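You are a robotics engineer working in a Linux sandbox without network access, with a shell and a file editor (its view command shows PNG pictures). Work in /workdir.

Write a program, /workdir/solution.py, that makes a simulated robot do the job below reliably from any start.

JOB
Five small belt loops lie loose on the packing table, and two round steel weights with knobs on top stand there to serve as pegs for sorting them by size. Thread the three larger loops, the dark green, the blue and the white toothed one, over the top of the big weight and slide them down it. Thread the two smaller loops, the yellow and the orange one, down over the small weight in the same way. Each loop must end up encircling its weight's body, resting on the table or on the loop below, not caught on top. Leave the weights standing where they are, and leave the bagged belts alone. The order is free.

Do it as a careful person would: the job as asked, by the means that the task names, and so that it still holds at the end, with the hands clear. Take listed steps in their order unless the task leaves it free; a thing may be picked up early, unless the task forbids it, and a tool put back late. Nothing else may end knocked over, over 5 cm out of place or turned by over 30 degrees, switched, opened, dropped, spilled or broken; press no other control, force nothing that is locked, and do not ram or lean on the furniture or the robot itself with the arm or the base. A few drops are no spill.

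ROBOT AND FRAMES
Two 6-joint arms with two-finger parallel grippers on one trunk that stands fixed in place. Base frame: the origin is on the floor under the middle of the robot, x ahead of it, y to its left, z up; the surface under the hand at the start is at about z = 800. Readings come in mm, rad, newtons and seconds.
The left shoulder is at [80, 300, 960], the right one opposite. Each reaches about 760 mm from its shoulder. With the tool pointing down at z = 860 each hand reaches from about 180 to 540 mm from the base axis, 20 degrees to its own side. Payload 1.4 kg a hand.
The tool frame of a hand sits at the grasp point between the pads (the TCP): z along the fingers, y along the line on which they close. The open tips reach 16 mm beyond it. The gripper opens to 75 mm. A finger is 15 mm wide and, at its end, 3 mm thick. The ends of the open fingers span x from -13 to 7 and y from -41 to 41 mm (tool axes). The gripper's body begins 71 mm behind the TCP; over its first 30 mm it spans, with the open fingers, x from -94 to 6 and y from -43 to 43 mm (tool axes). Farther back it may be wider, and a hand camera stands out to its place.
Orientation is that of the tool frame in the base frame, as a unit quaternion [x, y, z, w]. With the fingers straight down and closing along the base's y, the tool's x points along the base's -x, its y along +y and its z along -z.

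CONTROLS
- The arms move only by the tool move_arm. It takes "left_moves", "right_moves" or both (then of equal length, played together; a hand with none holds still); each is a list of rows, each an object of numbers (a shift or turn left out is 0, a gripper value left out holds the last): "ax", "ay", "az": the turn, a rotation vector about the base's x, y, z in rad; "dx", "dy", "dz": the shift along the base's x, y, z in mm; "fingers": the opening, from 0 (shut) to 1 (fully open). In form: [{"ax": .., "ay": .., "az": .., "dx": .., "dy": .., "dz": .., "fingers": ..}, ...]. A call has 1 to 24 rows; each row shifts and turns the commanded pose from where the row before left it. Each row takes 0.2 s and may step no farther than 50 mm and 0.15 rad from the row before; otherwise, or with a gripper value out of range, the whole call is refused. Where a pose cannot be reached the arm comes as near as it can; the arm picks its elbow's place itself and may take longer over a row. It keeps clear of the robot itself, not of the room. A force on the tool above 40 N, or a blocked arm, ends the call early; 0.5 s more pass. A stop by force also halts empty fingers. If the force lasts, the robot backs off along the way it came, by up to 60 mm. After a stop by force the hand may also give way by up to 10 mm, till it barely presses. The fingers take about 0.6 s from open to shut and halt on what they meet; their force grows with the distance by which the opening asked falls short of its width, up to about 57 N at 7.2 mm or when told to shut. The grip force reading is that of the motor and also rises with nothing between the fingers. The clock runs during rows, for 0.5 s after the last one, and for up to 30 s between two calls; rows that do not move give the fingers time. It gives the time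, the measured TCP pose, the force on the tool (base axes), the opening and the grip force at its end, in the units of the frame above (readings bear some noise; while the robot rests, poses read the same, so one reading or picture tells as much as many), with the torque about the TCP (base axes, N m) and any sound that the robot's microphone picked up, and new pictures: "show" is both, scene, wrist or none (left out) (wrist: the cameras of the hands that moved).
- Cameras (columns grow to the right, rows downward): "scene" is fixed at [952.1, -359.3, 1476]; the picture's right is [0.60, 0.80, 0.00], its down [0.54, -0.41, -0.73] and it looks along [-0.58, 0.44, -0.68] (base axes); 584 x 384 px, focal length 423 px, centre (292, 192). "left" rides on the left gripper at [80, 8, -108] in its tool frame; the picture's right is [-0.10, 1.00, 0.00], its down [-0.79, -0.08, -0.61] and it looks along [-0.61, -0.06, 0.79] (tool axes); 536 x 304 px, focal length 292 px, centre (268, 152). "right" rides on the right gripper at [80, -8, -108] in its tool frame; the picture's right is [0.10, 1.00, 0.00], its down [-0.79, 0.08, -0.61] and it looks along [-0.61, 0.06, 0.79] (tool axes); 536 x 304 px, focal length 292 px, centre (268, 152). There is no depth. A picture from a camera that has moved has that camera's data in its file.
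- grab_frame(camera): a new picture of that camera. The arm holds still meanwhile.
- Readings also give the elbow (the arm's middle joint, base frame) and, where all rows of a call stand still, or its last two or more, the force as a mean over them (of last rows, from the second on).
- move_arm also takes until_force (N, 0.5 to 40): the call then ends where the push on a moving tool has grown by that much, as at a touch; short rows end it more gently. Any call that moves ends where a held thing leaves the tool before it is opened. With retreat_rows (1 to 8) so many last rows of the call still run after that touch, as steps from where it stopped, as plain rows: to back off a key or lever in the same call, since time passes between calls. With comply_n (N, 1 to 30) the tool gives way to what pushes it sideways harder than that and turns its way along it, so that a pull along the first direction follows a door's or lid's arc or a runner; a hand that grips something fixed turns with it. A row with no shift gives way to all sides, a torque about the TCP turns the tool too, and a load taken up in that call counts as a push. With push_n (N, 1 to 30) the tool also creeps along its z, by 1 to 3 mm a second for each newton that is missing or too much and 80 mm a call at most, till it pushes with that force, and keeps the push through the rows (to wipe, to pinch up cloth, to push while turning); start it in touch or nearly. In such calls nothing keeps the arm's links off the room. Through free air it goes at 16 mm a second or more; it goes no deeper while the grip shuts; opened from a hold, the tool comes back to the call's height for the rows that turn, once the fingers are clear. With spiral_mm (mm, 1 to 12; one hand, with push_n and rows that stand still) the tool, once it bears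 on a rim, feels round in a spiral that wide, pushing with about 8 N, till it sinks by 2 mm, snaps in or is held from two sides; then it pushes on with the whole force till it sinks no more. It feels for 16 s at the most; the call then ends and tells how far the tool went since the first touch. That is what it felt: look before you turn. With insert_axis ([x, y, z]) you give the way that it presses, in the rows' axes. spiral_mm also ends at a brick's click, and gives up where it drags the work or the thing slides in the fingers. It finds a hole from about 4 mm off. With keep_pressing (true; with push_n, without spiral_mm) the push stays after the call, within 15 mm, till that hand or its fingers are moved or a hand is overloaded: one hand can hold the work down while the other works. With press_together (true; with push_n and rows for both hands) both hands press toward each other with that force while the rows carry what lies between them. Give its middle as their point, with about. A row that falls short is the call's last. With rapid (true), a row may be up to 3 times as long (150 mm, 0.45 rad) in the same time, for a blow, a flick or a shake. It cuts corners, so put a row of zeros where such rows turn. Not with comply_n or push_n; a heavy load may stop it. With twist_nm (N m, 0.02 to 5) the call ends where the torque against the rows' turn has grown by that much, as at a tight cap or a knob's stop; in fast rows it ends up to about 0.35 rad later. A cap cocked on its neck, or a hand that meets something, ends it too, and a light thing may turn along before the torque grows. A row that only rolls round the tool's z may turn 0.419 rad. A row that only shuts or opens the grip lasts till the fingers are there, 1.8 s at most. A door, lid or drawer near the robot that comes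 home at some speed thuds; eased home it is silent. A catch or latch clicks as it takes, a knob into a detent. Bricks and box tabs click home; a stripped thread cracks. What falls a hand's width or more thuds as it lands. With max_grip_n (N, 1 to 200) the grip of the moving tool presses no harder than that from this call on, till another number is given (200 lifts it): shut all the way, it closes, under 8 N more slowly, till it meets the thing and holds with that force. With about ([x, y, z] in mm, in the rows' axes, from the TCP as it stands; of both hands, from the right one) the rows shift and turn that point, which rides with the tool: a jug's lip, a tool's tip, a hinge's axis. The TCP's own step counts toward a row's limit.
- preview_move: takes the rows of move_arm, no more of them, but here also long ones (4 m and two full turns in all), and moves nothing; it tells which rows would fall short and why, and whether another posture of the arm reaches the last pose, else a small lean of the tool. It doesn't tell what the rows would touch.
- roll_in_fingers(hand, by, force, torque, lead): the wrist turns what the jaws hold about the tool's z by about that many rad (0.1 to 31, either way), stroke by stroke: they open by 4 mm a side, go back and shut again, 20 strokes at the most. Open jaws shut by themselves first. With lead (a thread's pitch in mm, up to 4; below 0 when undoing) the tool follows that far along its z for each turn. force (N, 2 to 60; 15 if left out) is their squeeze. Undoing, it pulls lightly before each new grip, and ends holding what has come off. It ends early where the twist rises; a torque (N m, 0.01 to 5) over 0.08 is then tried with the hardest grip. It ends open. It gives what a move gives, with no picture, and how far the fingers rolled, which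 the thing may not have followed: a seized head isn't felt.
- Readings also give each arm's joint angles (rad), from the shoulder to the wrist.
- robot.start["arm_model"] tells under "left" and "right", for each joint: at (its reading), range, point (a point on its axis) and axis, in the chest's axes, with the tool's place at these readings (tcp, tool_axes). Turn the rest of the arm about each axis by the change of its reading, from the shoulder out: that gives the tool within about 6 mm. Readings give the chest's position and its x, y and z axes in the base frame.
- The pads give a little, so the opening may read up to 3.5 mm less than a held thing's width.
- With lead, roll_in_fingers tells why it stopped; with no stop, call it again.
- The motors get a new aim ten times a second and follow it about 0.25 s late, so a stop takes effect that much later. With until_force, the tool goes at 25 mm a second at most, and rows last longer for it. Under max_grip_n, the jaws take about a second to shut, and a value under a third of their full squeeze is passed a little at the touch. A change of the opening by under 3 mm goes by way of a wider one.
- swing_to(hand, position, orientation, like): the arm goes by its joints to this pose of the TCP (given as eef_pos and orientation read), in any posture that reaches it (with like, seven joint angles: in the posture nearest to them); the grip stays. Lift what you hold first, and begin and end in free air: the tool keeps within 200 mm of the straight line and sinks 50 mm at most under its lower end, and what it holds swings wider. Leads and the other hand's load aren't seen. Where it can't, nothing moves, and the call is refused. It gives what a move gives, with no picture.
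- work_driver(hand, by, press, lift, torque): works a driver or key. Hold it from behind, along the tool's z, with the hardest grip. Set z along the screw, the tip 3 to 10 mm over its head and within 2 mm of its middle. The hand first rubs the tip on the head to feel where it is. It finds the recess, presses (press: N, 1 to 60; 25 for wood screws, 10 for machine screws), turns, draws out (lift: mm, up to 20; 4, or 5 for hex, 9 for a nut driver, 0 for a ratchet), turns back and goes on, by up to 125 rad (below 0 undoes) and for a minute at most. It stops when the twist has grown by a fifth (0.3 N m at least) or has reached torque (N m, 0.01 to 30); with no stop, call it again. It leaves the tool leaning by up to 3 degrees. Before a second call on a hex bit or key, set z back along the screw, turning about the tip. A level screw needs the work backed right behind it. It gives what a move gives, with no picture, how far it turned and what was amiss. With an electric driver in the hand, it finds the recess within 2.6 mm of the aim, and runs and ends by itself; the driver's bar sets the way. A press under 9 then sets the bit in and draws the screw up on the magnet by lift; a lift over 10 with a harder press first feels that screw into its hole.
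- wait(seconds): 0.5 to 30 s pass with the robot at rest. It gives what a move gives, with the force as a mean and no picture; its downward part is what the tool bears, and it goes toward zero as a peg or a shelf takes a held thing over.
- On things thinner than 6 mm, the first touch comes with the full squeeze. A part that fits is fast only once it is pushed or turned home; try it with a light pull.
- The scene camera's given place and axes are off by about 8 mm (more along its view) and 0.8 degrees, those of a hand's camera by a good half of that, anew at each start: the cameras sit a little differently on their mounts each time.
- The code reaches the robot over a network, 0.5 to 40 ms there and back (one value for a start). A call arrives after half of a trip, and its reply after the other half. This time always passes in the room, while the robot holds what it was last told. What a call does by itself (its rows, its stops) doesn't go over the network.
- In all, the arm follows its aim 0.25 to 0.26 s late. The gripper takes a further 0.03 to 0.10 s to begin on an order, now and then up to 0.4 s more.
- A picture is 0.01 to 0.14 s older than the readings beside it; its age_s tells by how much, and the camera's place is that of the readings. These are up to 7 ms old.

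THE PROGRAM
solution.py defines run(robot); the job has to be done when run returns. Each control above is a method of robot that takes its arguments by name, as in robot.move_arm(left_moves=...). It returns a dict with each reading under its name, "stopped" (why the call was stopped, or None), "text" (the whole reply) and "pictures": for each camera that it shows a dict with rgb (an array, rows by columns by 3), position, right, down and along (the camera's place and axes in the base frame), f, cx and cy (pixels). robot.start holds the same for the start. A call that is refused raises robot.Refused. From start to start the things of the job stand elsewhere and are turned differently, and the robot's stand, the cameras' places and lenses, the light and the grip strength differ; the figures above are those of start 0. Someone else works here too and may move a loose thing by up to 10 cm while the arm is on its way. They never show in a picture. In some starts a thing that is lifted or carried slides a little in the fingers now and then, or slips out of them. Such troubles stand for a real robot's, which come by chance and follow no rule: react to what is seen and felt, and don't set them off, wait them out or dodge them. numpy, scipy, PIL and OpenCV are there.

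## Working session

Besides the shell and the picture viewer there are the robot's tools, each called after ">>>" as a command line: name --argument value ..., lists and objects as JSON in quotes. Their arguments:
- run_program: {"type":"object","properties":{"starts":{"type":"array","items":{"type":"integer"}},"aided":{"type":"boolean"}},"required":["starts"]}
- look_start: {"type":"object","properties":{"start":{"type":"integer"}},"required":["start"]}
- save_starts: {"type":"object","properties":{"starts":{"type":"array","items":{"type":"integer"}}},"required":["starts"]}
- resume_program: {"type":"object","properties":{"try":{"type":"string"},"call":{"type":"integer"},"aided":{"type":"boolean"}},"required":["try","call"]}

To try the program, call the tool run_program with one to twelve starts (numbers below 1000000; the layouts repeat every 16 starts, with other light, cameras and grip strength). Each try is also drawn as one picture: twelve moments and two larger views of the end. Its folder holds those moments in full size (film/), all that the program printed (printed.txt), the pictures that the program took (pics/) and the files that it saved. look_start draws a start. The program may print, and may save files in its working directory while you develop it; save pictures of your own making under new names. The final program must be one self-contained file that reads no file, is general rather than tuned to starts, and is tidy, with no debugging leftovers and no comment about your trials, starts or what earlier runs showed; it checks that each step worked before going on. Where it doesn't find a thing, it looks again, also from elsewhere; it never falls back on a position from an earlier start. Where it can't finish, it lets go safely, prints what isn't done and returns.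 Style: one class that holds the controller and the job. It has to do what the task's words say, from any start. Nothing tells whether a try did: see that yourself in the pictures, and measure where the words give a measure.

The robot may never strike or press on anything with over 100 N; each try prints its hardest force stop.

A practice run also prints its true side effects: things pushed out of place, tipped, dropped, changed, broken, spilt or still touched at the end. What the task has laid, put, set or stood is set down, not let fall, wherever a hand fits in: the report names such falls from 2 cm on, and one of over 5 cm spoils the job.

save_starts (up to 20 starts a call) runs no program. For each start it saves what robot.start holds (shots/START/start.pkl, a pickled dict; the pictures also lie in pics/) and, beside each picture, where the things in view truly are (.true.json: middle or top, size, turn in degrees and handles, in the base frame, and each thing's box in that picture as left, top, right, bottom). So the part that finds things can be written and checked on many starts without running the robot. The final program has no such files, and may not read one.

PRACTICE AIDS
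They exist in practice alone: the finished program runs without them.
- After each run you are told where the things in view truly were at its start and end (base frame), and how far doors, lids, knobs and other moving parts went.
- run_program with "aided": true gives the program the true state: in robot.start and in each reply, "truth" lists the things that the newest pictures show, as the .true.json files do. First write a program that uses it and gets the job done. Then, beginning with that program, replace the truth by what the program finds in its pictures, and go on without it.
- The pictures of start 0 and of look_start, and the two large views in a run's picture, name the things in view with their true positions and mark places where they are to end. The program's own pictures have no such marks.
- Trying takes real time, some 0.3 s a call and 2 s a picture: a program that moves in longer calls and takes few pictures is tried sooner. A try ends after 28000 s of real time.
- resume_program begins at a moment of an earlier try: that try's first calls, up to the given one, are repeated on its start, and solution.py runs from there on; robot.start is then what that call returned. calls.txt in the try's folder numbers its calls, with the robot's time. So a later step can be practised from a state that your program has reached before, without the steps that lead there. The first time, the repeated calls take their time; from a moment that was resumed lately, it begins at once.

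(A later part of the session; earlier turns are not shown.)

```bash
cd /workdir; cat src/a_head.py src/b_vision.py
```

```text
"""Sort five belt loops onto two check weights.

Each loop is pinched by its wall, carried over its weight and lowered under
the hand camera, which sees loop and weight together. Lengths are in mm, poses
are 4 x 4 matrices, and a thing's frame lies in the middle of its underside.
"""
import cv2
import numpy as np
from numpy.linalg import inv, norm
from scipy.spatial.transform import Rotation

TABLE = 800.0
HANDS = {"left": 1, "right": -1}

# The loops in the order of work: outer half axes, height, wall thickness, how much of the
# visible hole is not to be counted on, hue in degrees, and the weight that each goes on.
LOOPS = {
    "blue": dict(axes=(45, 45), height=15.5, wall=2.3, sag=5.7, hue=212, weight="big"),
    "white": dict(axes=(45, 45), height=16.0, wall=3.7, sag=5.2, hue=215, weight="big"),
    "orange": dict(axes=(27, 27), height=7.6, wall=2.3, sag=3.3, hue=22, weight="small"),
    "yellow": dict(axes=(30, 30), height=11.8, wall=2.3, sag=3.7, hue=48, weight="small"),
    "green": dict(axes=(41.5, 24.7), height=12.6, wall=2.3, sag=0.7, hue=140, weight="big"),
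}
# Radius and height of the rims of a weight: foot, shoulder, neck and knob.
RIMS = np.array([(28.9, 1.5), (28.9, 42.4), (27.3, 44.1), (11.2, 44.6), (11.2, 57.2),
                 (18.7, 57.3), (18.7, 64.3), (17.0, 66.0)])
WEIGHTS = {name: dict(axes=(28.9 * scale,) * 2, height=66 * scale, shoulder=44.1 * scale,
                      knob=18.7 * scale, rims=RIMS * scale)
           for name, scale in (("big", 1.0), ("small", 0.585))}
THINGS = {**LOOPS, **WEIGHTS}

UP = np.array([0.0, 0.0, 1.0])
DOWN = np.diag([-1.0, 1.0, -1.0, 1.0])
TIP = np.array([7.0, 0.0, 16.0])    # the corner of the fingertips that is lowest when the tool leans
PAD = np.array([1.0, 0.0, 12.0])    # the point of the pads that takes a loop's wall
EYE = np.array([80, 0, -108])       # about where the camera rides on the tool
DEPTH = 8.0                         # how far the fingertips reach down the wall
GAPE = 30.0                         # opening with which the fingers straddle a wall
EASE = 5.0                          # by how much they open to let go
OPEN = 75.0
TRAVEL = TABLE + 86                 # height at which the tool and its load pass over everything
SLIDE = 8.0                         # room under a carried loop, in case it slides in the fingers
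LEANS = np.radians([0, 6, 12, 18, 24, 30, 35, 40, 44, 47])
REACH = 740.0                       # distance from a shoulder up to which things are looked for
WEIGHT_FIT = 0.58                   # share of its outline that must fit for a weight in a new place
SURE_FIT = 0.63                     # share beyond which nothing else passes for the thing
NEVER = 1000.0                      # cost of what cannot be done
AIMS = (0.0, -2.0, 2.0)             # pictures tell least about distance: new tries aim nearer, then farther
PATIENCE = 12                       # setbacks after which a loop is given up
STEPS = 90                          # steps after which the job is given up

SCALE = np.array([1, 1, 1, 80, 80, 80])    # weighs shifts against turns
JOINTS = [0, 1, 3, 4, 5, 6]
# How far a joint's command runs ahead of it against friction, turning up and down; a first guess.
LEAD = np.array([[2.5, 13, 8, 5, 4, 4.5], [-2.5, -17, -8, -6, -4, -4.5]]) / 1000


def rigid(shift=(0, 0, 0), turn=(0, 0, 0)):
    """Pose, or stack of poses, from shifts and rotation vectors."""
    shift, turn = np.broadcast_arrays(np.array(shift, float), np.array(turn, float))
    pose = np.tile(np.eye(4), shift.shape[:-1] + (1, 1))
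    matrices = Rotation.from_rotvec(np.array(turn).reshape(-1, 3)).as_matrix()
    pose[..., :3, :3] = matrices.reshape(shift.shape + (3,))
    pose[..., :3, 3] = shift
    return pose


def offset(pose, origin):
    """Shift and rotation vector, in base axes, that lead from origin to pose."""
    turn = pose[..., :3, :3] @ origin[..., :3, :3].swapaxes(-1, -2)
    turn = Rotation.from_matrix(turn.reshape(-1, 3, 3)).as_rotvec().reshape(turn.shape[:-1])
    return np.concatenate([pose[..., :3, 3] - origin[..., :3, 3], turn], axis=-1)


def displaced(pose, change):
    """The pose shifted and turned about its own origin: the inverse of offset."""
    change = np.asarray(change, float)
    result = rigid(turn=change[..., 3:]) @ pose
    result[..., :3, 3] = pose[..., :3, 3] + change[..., :3]
    return result


def apply(pose, points):
    return points @ pose[..., :3, :3].swapaxes(-1, -2) + pose[..., None, :3, 3]


def flat(spot, yaw=0.0, height=0.0):
    """Level pose, or stack of poses, over a spot of the table."""
    shift = np.array(spot, float)[..., [0, 1, 1]] * (1, 1, 0) + np.multiply.outer(TABLE + height, UP)
    return rigid(shift, np.multiply.outer(yaw, UP))


def leaning(lean):
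    """Tool poses whose fingers point down and, by these angles, along x."""
    return rigid(turn=np.multiply.outer(lean, (0, -1, 0))) @ DOWN


def heading(pose):
    """The angle of a pose about the vertical; for a tool, the way that it leans."""
    return np.arctan2(-pose[..., 0, 1], pose[..., 1, 1])


def tilt(pose):
    return np.arccos(np.minimum(np.abs(pose[..., 2, 2]), 1))


def nearer(spot):
    return "left" if spot[1] > 0 else "right"


def lattice(*coordinates):
    return np.stack(np.meshgrid(*coordinates, indexing="ij"), axis=-1).reshape(-1, len(coordinates))


def ramp(value, low, high):
    return np.clip((value - low) / (high - low), 0, 1)


def sample(image, pixels):
    """Bilinear samples of an image at a two-dimensional array of (column, row) pairs."""
    return cv2.remap(image, pixels.astype(np.float32), None, cv2.INTER_LINEAR)


def gradient(image):
    return np.dstack([cv2.Sobel(image, -1, 1, 0), cv2.Sobel(image, -1, 0, 1)]) / 8


class Setback(Exception):
    """A step did not work out; the message tells how."""


class LoopSorter:
    """The controller of both arms and the job."""

    def __init__(self, robot):
        self.robot, self.start, self.reading = robot, robot.start, robot.start
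        self.random = np.random.default_rng(0)
        self.command = {hand: self.measured(hand) for hand in HANDS}
        self.lead = {hand: LEAD.copy() for hand in HANDS}
        self.fix = {hand: np.zeros(6) for hand in HANDS}    # from the tool as read to the tool as seen
        self.doubt = dict.fromkeys(HANDS, 16.0)             # how far off that still may be
        self.seats = {hand: [] for hand in HANDS}           # measured places of the camera on the tool
        self.parked = set()
        self.place = {}                                     # pose of each thing that has been found
        self.stand = {}                                     # where each weight was last seen for sure
        self.refuted = {name: [] for name in THINGS}        # places where each thing proved not to be
        self.missed = []                                    # tool poses at which a pinch failed
        self.threaded = []
        self.held = None                                    # name of the loop in the fingers
        self.holder = None
        self.grasp = None                                   # its pose in the tool's frame
        self.attempts = 0                                   # tries at threading that are left to this grip
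        self.moves = dict.fromkeys(LOOPS, 0)                # how often each loop was set aside
        self.catches = dict.fromkeys(LOOPS, 0)              # how often each caught on top of its weight
        self.setbacks = dict.fromkeys(LOOPS, 0)

    # ---------------------------------------------------------------- shapes

    @staticmethod
    def distance(name, points):
        """Rough signed distance from points, in a thing's frame, to that thing."""
        thing = THINGS[name]
        x, y, z = np.moveaxis(points, -1, 0)
        if name in WEIGHTS:
            beside = np.hypot(x, y) - np.interp(z, thing["rims"][:, 1], thing["rims"][:, 0])
            over_body = np.maximum(np.hypot(x, y) - thing["axes"][0], z - thing["shoulder"])
            beside = np.where(z > thing["shoulder"], np.minimum(beside, over_body), beside)
        else:
            a, b = thing["axes"]
            scale = np.hypot(x / a, y / b) + 1e-9
            outside = (scale - 1) * scale / (np.hypot(x / a ** 2, y / b ** 2) + 1e-9 / b)
            beside = np.maximum(outside, -outside - thing["wall"])
        return np.maximum(beside, np.maximum(z - thing["height"], -z))

    @staticmethod
    def thickness(up):
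        """Thickness of a finger at this distance from its end."""
        return 3 + 0.4 * up + 0.3 * np.maximum(up - 20, 0)

    def hull(self, opening, whole=True):
        """Points on the fingers and, if whole, on the gripper's body and camera; tool frame."""
        up, along, side, depth = lattice(np.arange(0, 70, 4.0), np.linspace(0, 1, 5), (-1, 1), (0, 1)).T
        fingers = np.c_[TIP[0] - along * (15 + 0.8 * up),
                        side * (opening / 2 + depth * self.thickness(up)), TIP[2] - up]
        body = lattice(np.linspace(-94, 6, 4), np.linspace(-45, 45, 4), (-71, -105, -140))
        camera = lattice((35, 65, 98), (-28, 0, 28), (-100, -125))
        return np.r_[fingers, body, camera] if whole else fingers

    @staticmethod
    def rim(name, inset=0.0):
        """Points round a loop's underside, in its frame."""
        angle = np.radians(np.arange(0, 360, 10))
        return np.c_[np.c_[np.cos(angle), np.sin(angle)] * np.subtract(LOOPS[name]["axes"], inset), 0 * angle]

    @staticmethod
    def contour(name, eye):
        """Edge points of a thing seen from eye, in its frame.

        Rows hold the point, a point farther along the edge, a point on the edge's coloured
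        side, and the cue that marks this side: 0 none, 1 the hue, 2 the hue or the dark lining.
        """
        thing = THINGS[name]
        a, b = thing["axes"]

        def at(angle, inset, z):
            return np.c_[(a - inset) * np.cos(angle), (b - inset) * np.sin(angle), z + 0 * angle]

        if name in WEIGHTS:
            rims = [(a - r, z, 0, 0, (0, 0)) for r, z in thing["rims"]]
            flank, flank_cue = thing["rims"][1, 1], 0
        else:
            flank, wall = thing["height"], thing["wall"]
            if name == "white":
                inset, cues, flank_cue = wall, [(0, -1), (-1, 0), (0, 1), (-1, 1)], 0
            else:
                inset, cues, flank_cue = wall / 2, [(1, -1), (-1, 2), (1, -1), (-1, 2)], 1
            rims = [(d, z, inset, abs(z - 1.2), cue) for (d, z), cue in
                    zip([(0, 0), (0, flank), (wall, flank), (wall, 0)], cues)]
        rows = []
        for inset, z, marked_inset, marked_z, (near_cue, far_cue) in rims:
            count = int(np.clip(60 * (a - inset) / a, 24, 60))
            angle = (np.arange(count) + 0.5) * 2 * np.pi / count
            point, ahead = at(angle, inset, z), at(angle + 0.02, inset, z)
            cue = np.where(np.cross(ahead - point, eye - point)[:, 2] < 0, near_cue, far_cue)
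            rows.append(np.c_[point, ahead, at(angle, marked_inset, marked_z), cue][cue >= 0])
        half = np.arccos(min(1, 1 / np.hypot(eye[0] / a, eye[1] / b)))
        z = np.linspace(0.15, 0.85, max(2, int(8 * flank / a))) * flank
        for side in (-half, half):
            angle = np.arctan2(eye[1] / b, eye[0] / a) + side + 0 * z
            rows.append(np.c_[at(angle, 0, z), at(angle, 0, z + 1), at(angle, 1, z), flank_cue + 0 * z])
        return np.vstack(rows)

    # ---------------------------------------------------------------- seeing

    def view(self, picture, hand=None):
        """A picture in the table's white, with the best known pose of its camera."""
        rgb = picture["rgb"].astype(np.float32)
        grey = rgb.mean(axis=2)
        white = np.median(rgb[grey >= np.percentile(grey, 55)], axis=0)
        image = cv2.GaussianBlur(rgb / white, (0, 0), 0.7)
        pose = rigid(picture["position"])
        axes = np.c_[picture["right"], picture["down"], picture["along"]]
        pose[:3, :3] = Rotation.from_matrix(axes).as_matrix()
        view = dict(image=image, hsv=cv2.cvtColor(image, cv2.COLOR_RGB2HSV), pose=pose, hand=hand,
                    f=picture["f"], centre=np.array([picture["cx"], picture["cy"]]) - 0.5,
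                    near=pose[2, 3] < TABLE + 300, burnt=ramp(cv2.blur(rgb.min(axis=2), (5, 5)), 243, 250))
        if hand:
            view["pose"] = inv(self.measured(hand)) @ pose
            self.align(view)
            view["tool"] = self.tool(hand)
            view["pose"] = view["tool"] @ view["pose"]
        return view

    def align(self, view):
        """Correct a hand camera's place, in the tool's frame, by the tips of the open fingers."""
        opening, seats = self.opening(view["hand"]), self.seats[view["hand"]]
        if opening > OPEN - 5:
            tips = TIP - 2.4 * UP + np.outer((-1, 1), (0, opening / 2 + 1.5, 0))
            pixels = self.project(view, tips)[:, None] + lattice(*[np.arange(-25, 25.1, 0.5)] * 2)
            dark, arc = ramp(view["hsv"][..., 2], 0.7, 0.3), np.radians(np.arange(0, 181, 30))
            within, around = (np.mean([sample(dark, pixels + step) for step in steps], axis=0) for steps in
                              ([(0, 1), (0, 3), (0, 6)], np.c_[5 * np.cos(arc), -3 * np.sin(arc)]))
            rays = (pixels[(0, 1), (within - around).argmax(axis=1)] - view["centre"]) / view["f"]
            planes = np.vstack([np.c_[np.eye(2), -ray] for ray in rays]) @ view["pose"][:3, :3].T
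            seat, misfit = np.linalg.lstsq(planes, (planes * tips.repeat(2, axis=0)).sum(axis=1), None)[:2]
            if (within - around).max(axis=1).min() > 0.85 and misfit.sum() < 1:
                seats.append(seat)
        if seats:
            view["pose"][:3, 3] = np.median(seats, axis=0)

    @staticmethod
    def project(view, points):
        local = apply(inv(view["pose"]), points)
        return view["f"] * local[..., :2] / np.maximum(local[..., 2:], 1) + view["centre"]

    @staticmethod
    def cues(view, name):
        """Two maps: where the picture has the thing's hue, and where that or a dark lining."""
        if name not in view:
            hue, saturation, value = cv2.split(view["hsv"])
            tint = 0 * hue
            if name in LOOPS:
                away = np.abs((hue - LOOPS[name]["hue"] + 180) % 360 - 180)
                pale, dim = 0.15 if view["near"] else 0.07, 0.04 if name == "white" else 0.1
                tint = ramp(saturation, pale, 2.3 * pale) * ramp(value, dim, 2 * dim) * ramp(away, 24, 12)
            view[name] = np.dstack([tint, np.maximum(tint, ramp(value, 0.42, 0.25))])
        return view[name]

    def outline(self, view, name, pose, occlusion=True):
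        """Visible edge points of a thing: base points, pixels, outward normals and cues."""
        eye = view["pose"][:3, 3]
        rows = self.contour(name, apply(inv(pose), eye[None])[0])
        points, ahead, marked = (apply(pose, rows[:, i:i + 3]) for i in (0, 3, 6))
        pixels = self.project(view, points)
        normals = (self.project(view, ahead) - pixels)[:, ::-1] * (1, -1)
        normals /= norm(normals, axis=1, keepdims=True) + 1e-9
        normals[((self.project(view, marked) - pixels) * normals).sum(axis=1) > 0] *= -1
        toward = (eye - points) / norm(eye - points, axis=1, keepdims=True)
        rays = points[:, None] + toward[:, None] * np.arange(1.5, 110, 0.9)[:, None]
        seen = self.distance(name, apply(inv(pose), rays)).min(axis=1) > -0.3
        if occlusion:
            size = view["image"].shape[1::-1]
            seen &= ((pixels > 4) & (pixels < np.subtract(size, 5))).all(axis=1)
            rays = points[:, None] + toward[:, None] * np.arange(1.5, 190, 2)[:, None]
            for other, place in self.place.items():
                if other != name and norm(rays[:, ::4] - place[:3, 3], axis=2).min() < 75:
                    seen &= self.distance(other, apply(inv(place), rays)).min(axis=1) > 0.6
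        if occlusion and view["hand"]:
            rays = eye - toward[:, None] * np.minimum(
                np.arange(30, 160, 2.0), norm(eye - points, axis=1)[:, None])[..., None]
            x, y, z = np.moveaxis(apply(inv(view["tool"]), rays), -1, 0)
            up, out = TIP[2] + 3 - z, np.abs(y) - self.opening(view["hand"]) / 2
            finger = (out > -3) & (out < self.thickness(up) + 2) | (up > 80)
            seen &= ~(finger & (up > 0) & (x < TIP[0] + 3) & (x > -8 - up)).any(axis=1)
        return points[seen], pixels[seen], normals[seen], rows[seen, 9].astype(int)

    def exposure(self, view, name, pose):
        """The share of a thing's outline that is in the picture and not hidden."""
        return len(self.outline(view, name, pose)[0]) / (len(self.outline(view, name, pose, False)[0]) + 1)

    def edges(self, view, name, pixels, normals, cue, reach):
        """For each outline point, the offset to the fitting edge within reach, and its weight."""
        steps = np.arange(-reach - 2.5, reach + 2.6, 0.5)
        lines = pixels[:, None] + normals[:, None] * steps[:, None]
        across = 1.5 * (normals[:, ::-1] * (1, -1))[:, None]
        colour, mark = (sum(sample(image, lines + side * across) for side in (-1, 0, 1)) / 3
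                        for image in (view["image"], self.cues(view, name)))
        each, steps = np.arange(len(pixels)), steps[5:-5]
        mark = mark[each, :, np.maximum(cue - 1, 0)]
        rise = np.maximum(mark[:, :-10], mark[:, 3:-7]) - mark[:, 10:]
        gate = np.where(cue[:, None] > 0, ramp(rise, 0.15, 0.65), 1)
        trend = colour[:, 8:] - colour[:, :-8]
        trend /= np.sqrt(3) * norm(trend, axis=2, keepdims=True) + 1e-6
        slope = np.maximum(((colour[:, 5:-3] - colour[:, 3:-5]) * trend).sum(axis=2), 0)
        before, middle, after = slope[:, :-2], slope[:, 1:-1], slope[:, 2:]
        strength = np.where(cue[:, None] > 0, middle, np.sqrt(np.minimum(middle, 0.08)))
        merit = gate * strength * (middle > before) * (middle >= after) * np.exp(-(steps / reach) ** 2)
        best = each, merit.argmax(axis=1)
        bend = np.minimum(before[best] - 2 * middle[best] + after[best], -1e-9)
        shift = steps[best[1]] + np.clip(0.25 * (before[best] - after[best]) / bend, -0.5, 0.5)
        weight = np.where(cue > 0, ramp(middle[best], 0.015, 0.055), ramp(middle[best], 0.005, 0.02))
        return shift, weight * gate[best] * (merit[best] > 0)

    def refine(self, view, name, pose, prior, spread, reaches):
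        """Pull a thing's outline onto the edges; gives the pose and the share that fits."""
        for reach in reaches:
            points, pixels, normals, cue = self.outline(view, name, pose)
            if len(points) < 30:
                return pose, 0.0
            shift, weight = self.edges(view, name, pixels, normals, cue, reach)
            trust = weight * np.where(cue > 0, 1, 0.6)
            pull = np.stack([((self.project(view, points + 0.1 * axis) - pixels) * normals).sum(axis=1)
                             for axis in np.eye(3)], axis=1) / 0.1
            jacobian = np.c_[pull, np.cross(points - pose[:3, 3], pull)]
            change = np.zeros(6)
            for _ in range(8):
                rest = shift - jacobian @ change
                weighted = jacobian.T * trust / (1 + (rest / (0.4 * reach)) ** 2)
                change = np.linalg.solve(weighted @ jacobian + np.diag(spread ** -2),
                                         weighted @ shift - offset(pose, prior) / spread ** 2)
            pose = displaced(pose, change)
        slack = np.where((name == "white") & (cue > 0), 2.0, 1.2)
        # Where the picture is burnt out, no edge is to be expected.
        excused = min(0.3 * len(points), sample(view["burnt"], pixels[None])[0] @ (1 - weight))
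        return pose, float(weight @ np.exp(-(rest / slack) ** 2) / (len(points) - excused + 10))

    def search(self, view, name, prior, spread):
        """The few shifts of the prior pose at which the outline runs best along edges."""
        points, _, normals, cue = self.outline(view, name, prior, occlusion=False)
        if name in LOOPS:
            points, normals = points[cue > 0], normals[cue > 0]
        if len(points) < 10:
            return []
        pixel = norm(prior[:3, 3] - view["pose"][:3, 3]) / view["f"]
        tint, lined = cv2.split(self.cues(view, name))
        if name in LOOPS:
            blur = float(np.clip(1.5 / pixel, 1, 3))
            nearby = cv2.dilate(tint, np.ones((int(20 / pixel) + 1,) * 2))
            field = cv2.GaussianBlur(tint if name == "white" else lined * nearby, (0, 0), blur)
        else:
            field = view["image"].mean(axis=2)
        slopes = gradient(field)
        if name in WEIGHTS:
            foreign = np.maximum(lined, ramp(view["hsv"][..., 1], 0.2, 0.35))
            slopes *= 1 - cv2.dilate(foreign, np.ones((5, 5)))[..., None]
        shifts = self.random.standard_normal((6000, 3)) * spread[:3]
        slopes = sample(slopes, self.project(view, points + shifts[:, None]))
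        along = (slopes * normals).sum(axis=2)
        if name in LOOPS:
            score = np.clip(-5 * blur * along, 0, 1).mean(axis=1)
        else:
            score = (along ** 2 / ((slopes ** 2).sum(axis=2) + 0.008 ** 2)).mean(axis=1)
        score -= 0.005 * ((shifts / spread[:3]) ** 2).sum(axis=1)
        centres, found = self.project(view, prior[:3, 3] + shifts), []
        for _ in range(3):
            best = score.argmax()
            found.append(rigid(shifts[best]) @ prior)
            score[norm(centres - centres[best], axis=1) < 4] = -np.inf
        return found

    def match(self, view, name, prior, spread):
        """Best pose of a thing near the prior one, and the share of its outline that fits."""
        spread, ray = np.array(spread, float), prior[:3, 3] - view["pose"][:3, 3]
        reaches = (3, 2, 2, 1.5) if name in WEIGHTS or norm(ray) > 1.2 * view["f"] else (12, 8, 5, 3, 2, 1.5)

        def fits(poses, reaches):
            return [self.refine(view, name, pose, prior, spread, reaches) for pose in poses]

        def best(fits):
            return max(fits, key=lambda fit: fit[1] - 0.003 * norm(offset(fit[0], prior) / spread) ** 2)

        pose, share = best(fits([prior] + self.search(view, name, prior, spread), reaches))
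        if name == "white" and view["near"]:    # its faint edges call for more starts, nearer and farther
            steps = np.outer((0, -3, 3, -6, 6), ray / norm(ray))
            unturned = rigid(steps + (pose - prior)[:3, 3]) @ prior
            return best(fits(rigid(2 * steps) @ pose, reaches) + fits(unturned, (5, 3, 3, 2, 1.5)))
        return pose, share

    def cluttered(self, view, name, pose):
        """Whether the edges on an outline cross it about as much as they follow it, as in print."""
        _, pixels, normals, _ = self.outline(view, name, pose)
        slopes = sample(gradient(view["image"].mean(axis=2)), pixels[None])[0]
        along, whole = (slopes * normals).sum(axis=1) ** 2, (slopes ** 2).sum(axis=1)
        return np.mean((2 * along - whole) / (whole + 0.004 ** 2)) < 0.3

    def bare(self, view):
        """Map of where the picture shows nothing but table."""
        _, saturation, value = cv2.split(view["hsv"])
        return ramp(saturation, 0.25, 0.12) * ramp(value, 0.45, 0.65)

    @staticmethod
    def covered(spots, things):
        """Whether spots lie within any of these pairs of a thing and a place."""
        return sum((norm(spots[..., :2] - place[:2, 3], axis=-1) < THINGS[name]["axes"][0] + 10)
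                   & (spots[..., 2] < place[2, 3] + 9) for name, place in things) > np.zeros(spots.shape[:-1])

    def taken(self, name, spots):
        """Whether these spots hold another thing that could pass for this one."""
        own = [name, self.held] + [loop for loop in self.threaded if LOOPS[loop]["weight"] == name]
        return self.covered(spots, [(other, place) for other, place in self.place.items() if other not in own
                                    and (name in WEIGHTS or {name, other} == {"white", "blue"})])

    def ruled_out(self, name, spots):
        """Whether these spots are taken, or were searched for this thing in vain."""
        return self.taken(name, spots) | self.covered(spots, [(name, place) for place in self.refuted[name]])

    def candidates(self, view, name):
        """The spots of the table that have most of a thing's colour, the likeliest first."""
        thing, cell = THINGS[name], 4.0
        grid = np.stack(np.meshgrid(np.arange(180, 880, cell), np.arange(-560, 560, cell),
                                    [TABLE]), axis=-1)[:, :, 0]
        pixels = self.project(view, grid + UP * thing["height"] / 2)
        bare = sample(self.bare(view), pixels)
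        if name in LOOPS:
            likeness = sample(self.cues(view, name), pixels)[..., 0]
        else:
            _, saturation, value = cv2.split(sample(view["hsv"], pixels))
            level = cv2.morphologyEx(value, cv2.MORPH_CLOSE, np.ones((35, 35)))
            likeness = ramp(value / (level + 1e-3), 0.92, 0.7) * ramp(value, 0.25, 0.4)
            likeness *= ramp(saturation, 0.25, 0.12)
        size = thing["axes"][0] / cell
        inside = sample(np.ones_like(view["hsv"][..., 0]), pixels)
        around = (cv2.GaussianBlur(bare, (0, 0), size + 4)
                  / (cv2.GaussianBlur(inside, (0, 0), size + 4) + 1e-3))
        score = cv2.GaussianBlur(likeness, (0, 0), 0.8 * size) * ramp(around, 0.5, 0.8)
        score[self.ruled_out(name, grid)] = 0
        score[np.hypot(grid[..., 0] - 80, np.abs(grid[..., 1]) - 300) > REACH] = 0
        if view["hand"]:
            score[norm(grid - view["pose"][:3, 3], axis=-1) > 430] = 0
        if name in self.stand:
            score[norm(grid - self.stand[name], axis=-1) > 130] = 0
        spots, floor = [], max(0.01, 0.25 * score.max())
        while score.max() > floor:
            spots.append(grid.reshape(-1, 3)[score.argmax()])
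            score[norm(grid - spots[-1], axis=-1) < thing["axes"][0] + 20] = 0
        return spots
```

```bash
cd /workdir; cat src/c_arm.py
```

```text
    # ---------------------------------------------------------------- arms

    def measured(self, hand):
        turn = Rotation.from_quat(self.reading[hand + "_orientation"]).as_rotvec()
        return rigid(self.reading[hand + "_eef_pos"], turn)

    def tool(self, hand):
        return displaced(self.measured(hand), self.fix[hand])

    def opening(self, hand):
        return self.reading[hand + "_opening"]

    def forward(self, hand, angles):
        """Tool poses and Jacobians for rows of joint angles."""
        model = self.start["arm_model"][hand]
        pose, lines = rigid(np.tile(self.start["chest position"], (len(angles), 1))), []
        for joint, angle in zip(JOINTS, angles.T):
            point, axis = np.array(model["point"][joint]), np.array(model["axis"][joint])
            pose = pose @ rigid(point, np.outer(angle - model["at"][joint], axis / norm(axis)))
            lines.append((pose[:, :3, 3], pose[:, :3, :3] @ axis))
            pose = pose @ rigid(-point)
        pose = pose @ rigid(model["tcp"], Rotation.from_matrix(model["tool_axes"]).inv().as_rotvec())
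        return pose, np.dstack([np.c_[np.cross(axis, pose[:, :3, 3] - point), axis] for point, axis in lines])

    def solve(self, hand, poses, margin=0.06):
        """Joint angles for a stack of poses as read, and by how much these are missed."""
        model = self.start["arm_model"][hand]
        low, high = (np.array(model["range"])[JOINTS] + (margin, -margin)).T
        low[2] += 0.35 + 2 * margin
        angles = np.tile(np.array(model["at"])[JOINTS], (len(poses), 1))
        for _ in range(40):
            reached, jacobian = self.forward(hand, angles)
            error, jacobian = offset(poses, reached) * SCALE, jacobian * SCALE[:, None]
            beyond = angles - np.clip(angles, low, high)
            wall = 1e6 * (beyond != 0)
            damping = (30 + 30 * norm(error, axis=1)[:, None] + wall)[:, None] * np.eye(6)
            pull = np.einsum("nij,ni->nj", jacobian, error) - wall * beyond
            step = np.linalg.solve(jacobian.swapaxes(1, 2) @ jacobian + damping, pull[..., None])[..., 0]
            angles += step / np.maximum(1, 3 * norm(step, axis=1))[:, None]
            if (np.abs(step) < 1e-5).all():
                break
        return angles, norm(offset(poses, self.forward(hand, angles)[0]) * SCALE, axis=1)

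    def bearing(self, hand, spot):
        """Direction from the arm's first joint to a spot."""
        base = np.add(self.start["arm_model"][hand]["point"][0], self.start["chest position"])
        return np.arctan2(spot[..., 1] - base[1], spot[..., 0] - base[0])

    def play(self, hand, rows, **options):
        """Send rows to one arm, and notice when they were cut short or the load is gone."""
        for first in range(0, len(rows), 24):
            self.reading = self.robot.move_arm(**{hand + "_moves": rows[first:first + 24]}, **options)
            if self.reading["stopped"]:
                self.command[hand] = self.measured(hand)
            if hand == self.holder:
                self.place[self.held] = self.tool(hand) @ self.grasp
                if self.opening(hand) < 0.4:
                    name, self.held, self.holder = self.held, None, None
                    self.forget(name)
                    raise Setback(f"the {name} loop is no longer in the fingers")
            if self.reading["stopped"]:
                raise Setback(self.reading["stopped"])

    def grip(self, hand, opening):
        self.play(hand, [{"fingers": min(1.0, opening / OPEN)}, {"dx": 0.0}])

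    def move(self, hand, goal, step=30.0, opening=None, touching=False):
        """Take the tool straight to a pose, leading each joint by its friction.

        Gives the shift that is still missing. Moves that touch nothing teach the leads.
        """
        start = self.measured(hand)
        change = offset(displaced(goal, -self.fix[hand]), start)
        count = int(max(norm(change[:3]), 350 * norm(change[3:])) / step) + 1
        path = self.solve(hand, displaced(start, np.outer(np.linspace(0, 1, count + 1), change)), 0.05)[0]
        path[0], commanded = self.solve(hand, np.array([start, self.command[hand]]), -0.1)[0]
        leads, ways = [np.clip(commanded - path[0], *self.lead[hand][::-1])], np.zeros(6)
        for turn in np.diff(path, axis=0):
            ways = np.where(np.abs(turn) > 5e-4 / count, np.sign(turn), ways)
            leads.append(np.select([ways > 0, ways < 0], self.lead[hand], leads[-1]))
        rows = []
        for aim in self.forward(hand, (path + leads)[1:])[0]:
            row = offset(aim, self.command[hand])
            parts = int(max(norm(row[:3]) / 48, norm(row[3:]) / 0.14)) + 1
            rows += [dict(zip(("dx", "dy", "dz", "ax", "ay", "az"), map(float, row / parts)))] * parts
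            self.command[hand] = aim
        if opening is not None:
            rows[0] = dict(rows[0], fingers=min(1.0, opening / OPEN))
        self.parked.discard(hand)
        self.doubt[hand] = np.hypot(self.doubt[hand], 0.02 * norm(change[:3]) + 5 * norm(change[3:]))
        self.play(hand, rows + [{"dx": 0.0}])
        if not touching:
            short = path[-1] - self.solve(hand, self.measured(hand)[None], -0.1)[0][0]
            taught = self.lead[hand] + 0.2 * short * np.array([ways > 0, ways < 0])
            self.lead[hand] = np.clip(taught, LEAD - 0.02, LEAD + 0.02)
        return goal[:3, 3] - self.tool(hand)[:3, 3]

    def settle(self, hand, goal, sideways, vertical):
        """Correct the tool's place until it is that near to a pose."""
        lead = self.lead[hand]
        for _ in range(6):
            missing = (goal - self.tool(hand))[:3, 3]
            if norm(missing[:2]) < sideways and abs(missing[2]) < vertical:
                return
            if max(missing[2], self.move(hand, goal, step=8.0)[2]) < -9:
                self.lead[hand] = lead    # a blocked move tells nothing about the friction
                raise Setback(f"something holds the {hand} hand up")

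    def raised(self, hand, pose):
        """The tool's pose, lifted where need be so that it and its load are at travel height."""
        points = self.hull(OPEN)
        if hand == self.holder:
            points = np.r_[points, apply(self.grasp, self.rim(self.held) - SLIDE * UP)]
        return rigid(UP * max(0.0, TRAVEL - apply(pose, points)[:, 2].min())) @ pose

    def rise(self, hand):
        pose = self.tool(hand)
        if self.raised(hand, pose)[2, 3] > pose[2, 3] + 6:
            self.move(hand, self.raised(hand, pose), step=12.0)

    def travel(self, hand, goal, opening=None):
        """Go over everything to a pose, or to the travel height above it."""
        goal = self.raised(hand, goal)
        if self.solve(hand, displaced(goal, -self.fix[hand])[None])[1][0] > 35:
            raise Setback(f"the {hand} hand cannot reach that far")
        for other in HANDS:
            if other != hand:
                self.park(other)
        self.rise(hand)
        if norm(self.move(hand, goal, opening=opening)) > 40:
            raise Setback(f"the {hand} hand did not get where it was sent")

    def park(self, hand):
        """Take a hand out of the other's way and out of the scene camera's view of the table."""
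        if hand not in self.parked:
            side = HANDS[hand]
            self.rise(hand)
            self.move(hand, flat((300, 380 * side), 0.3 * side, 150) @ DOWN)
            self.parked.add(hand)
```

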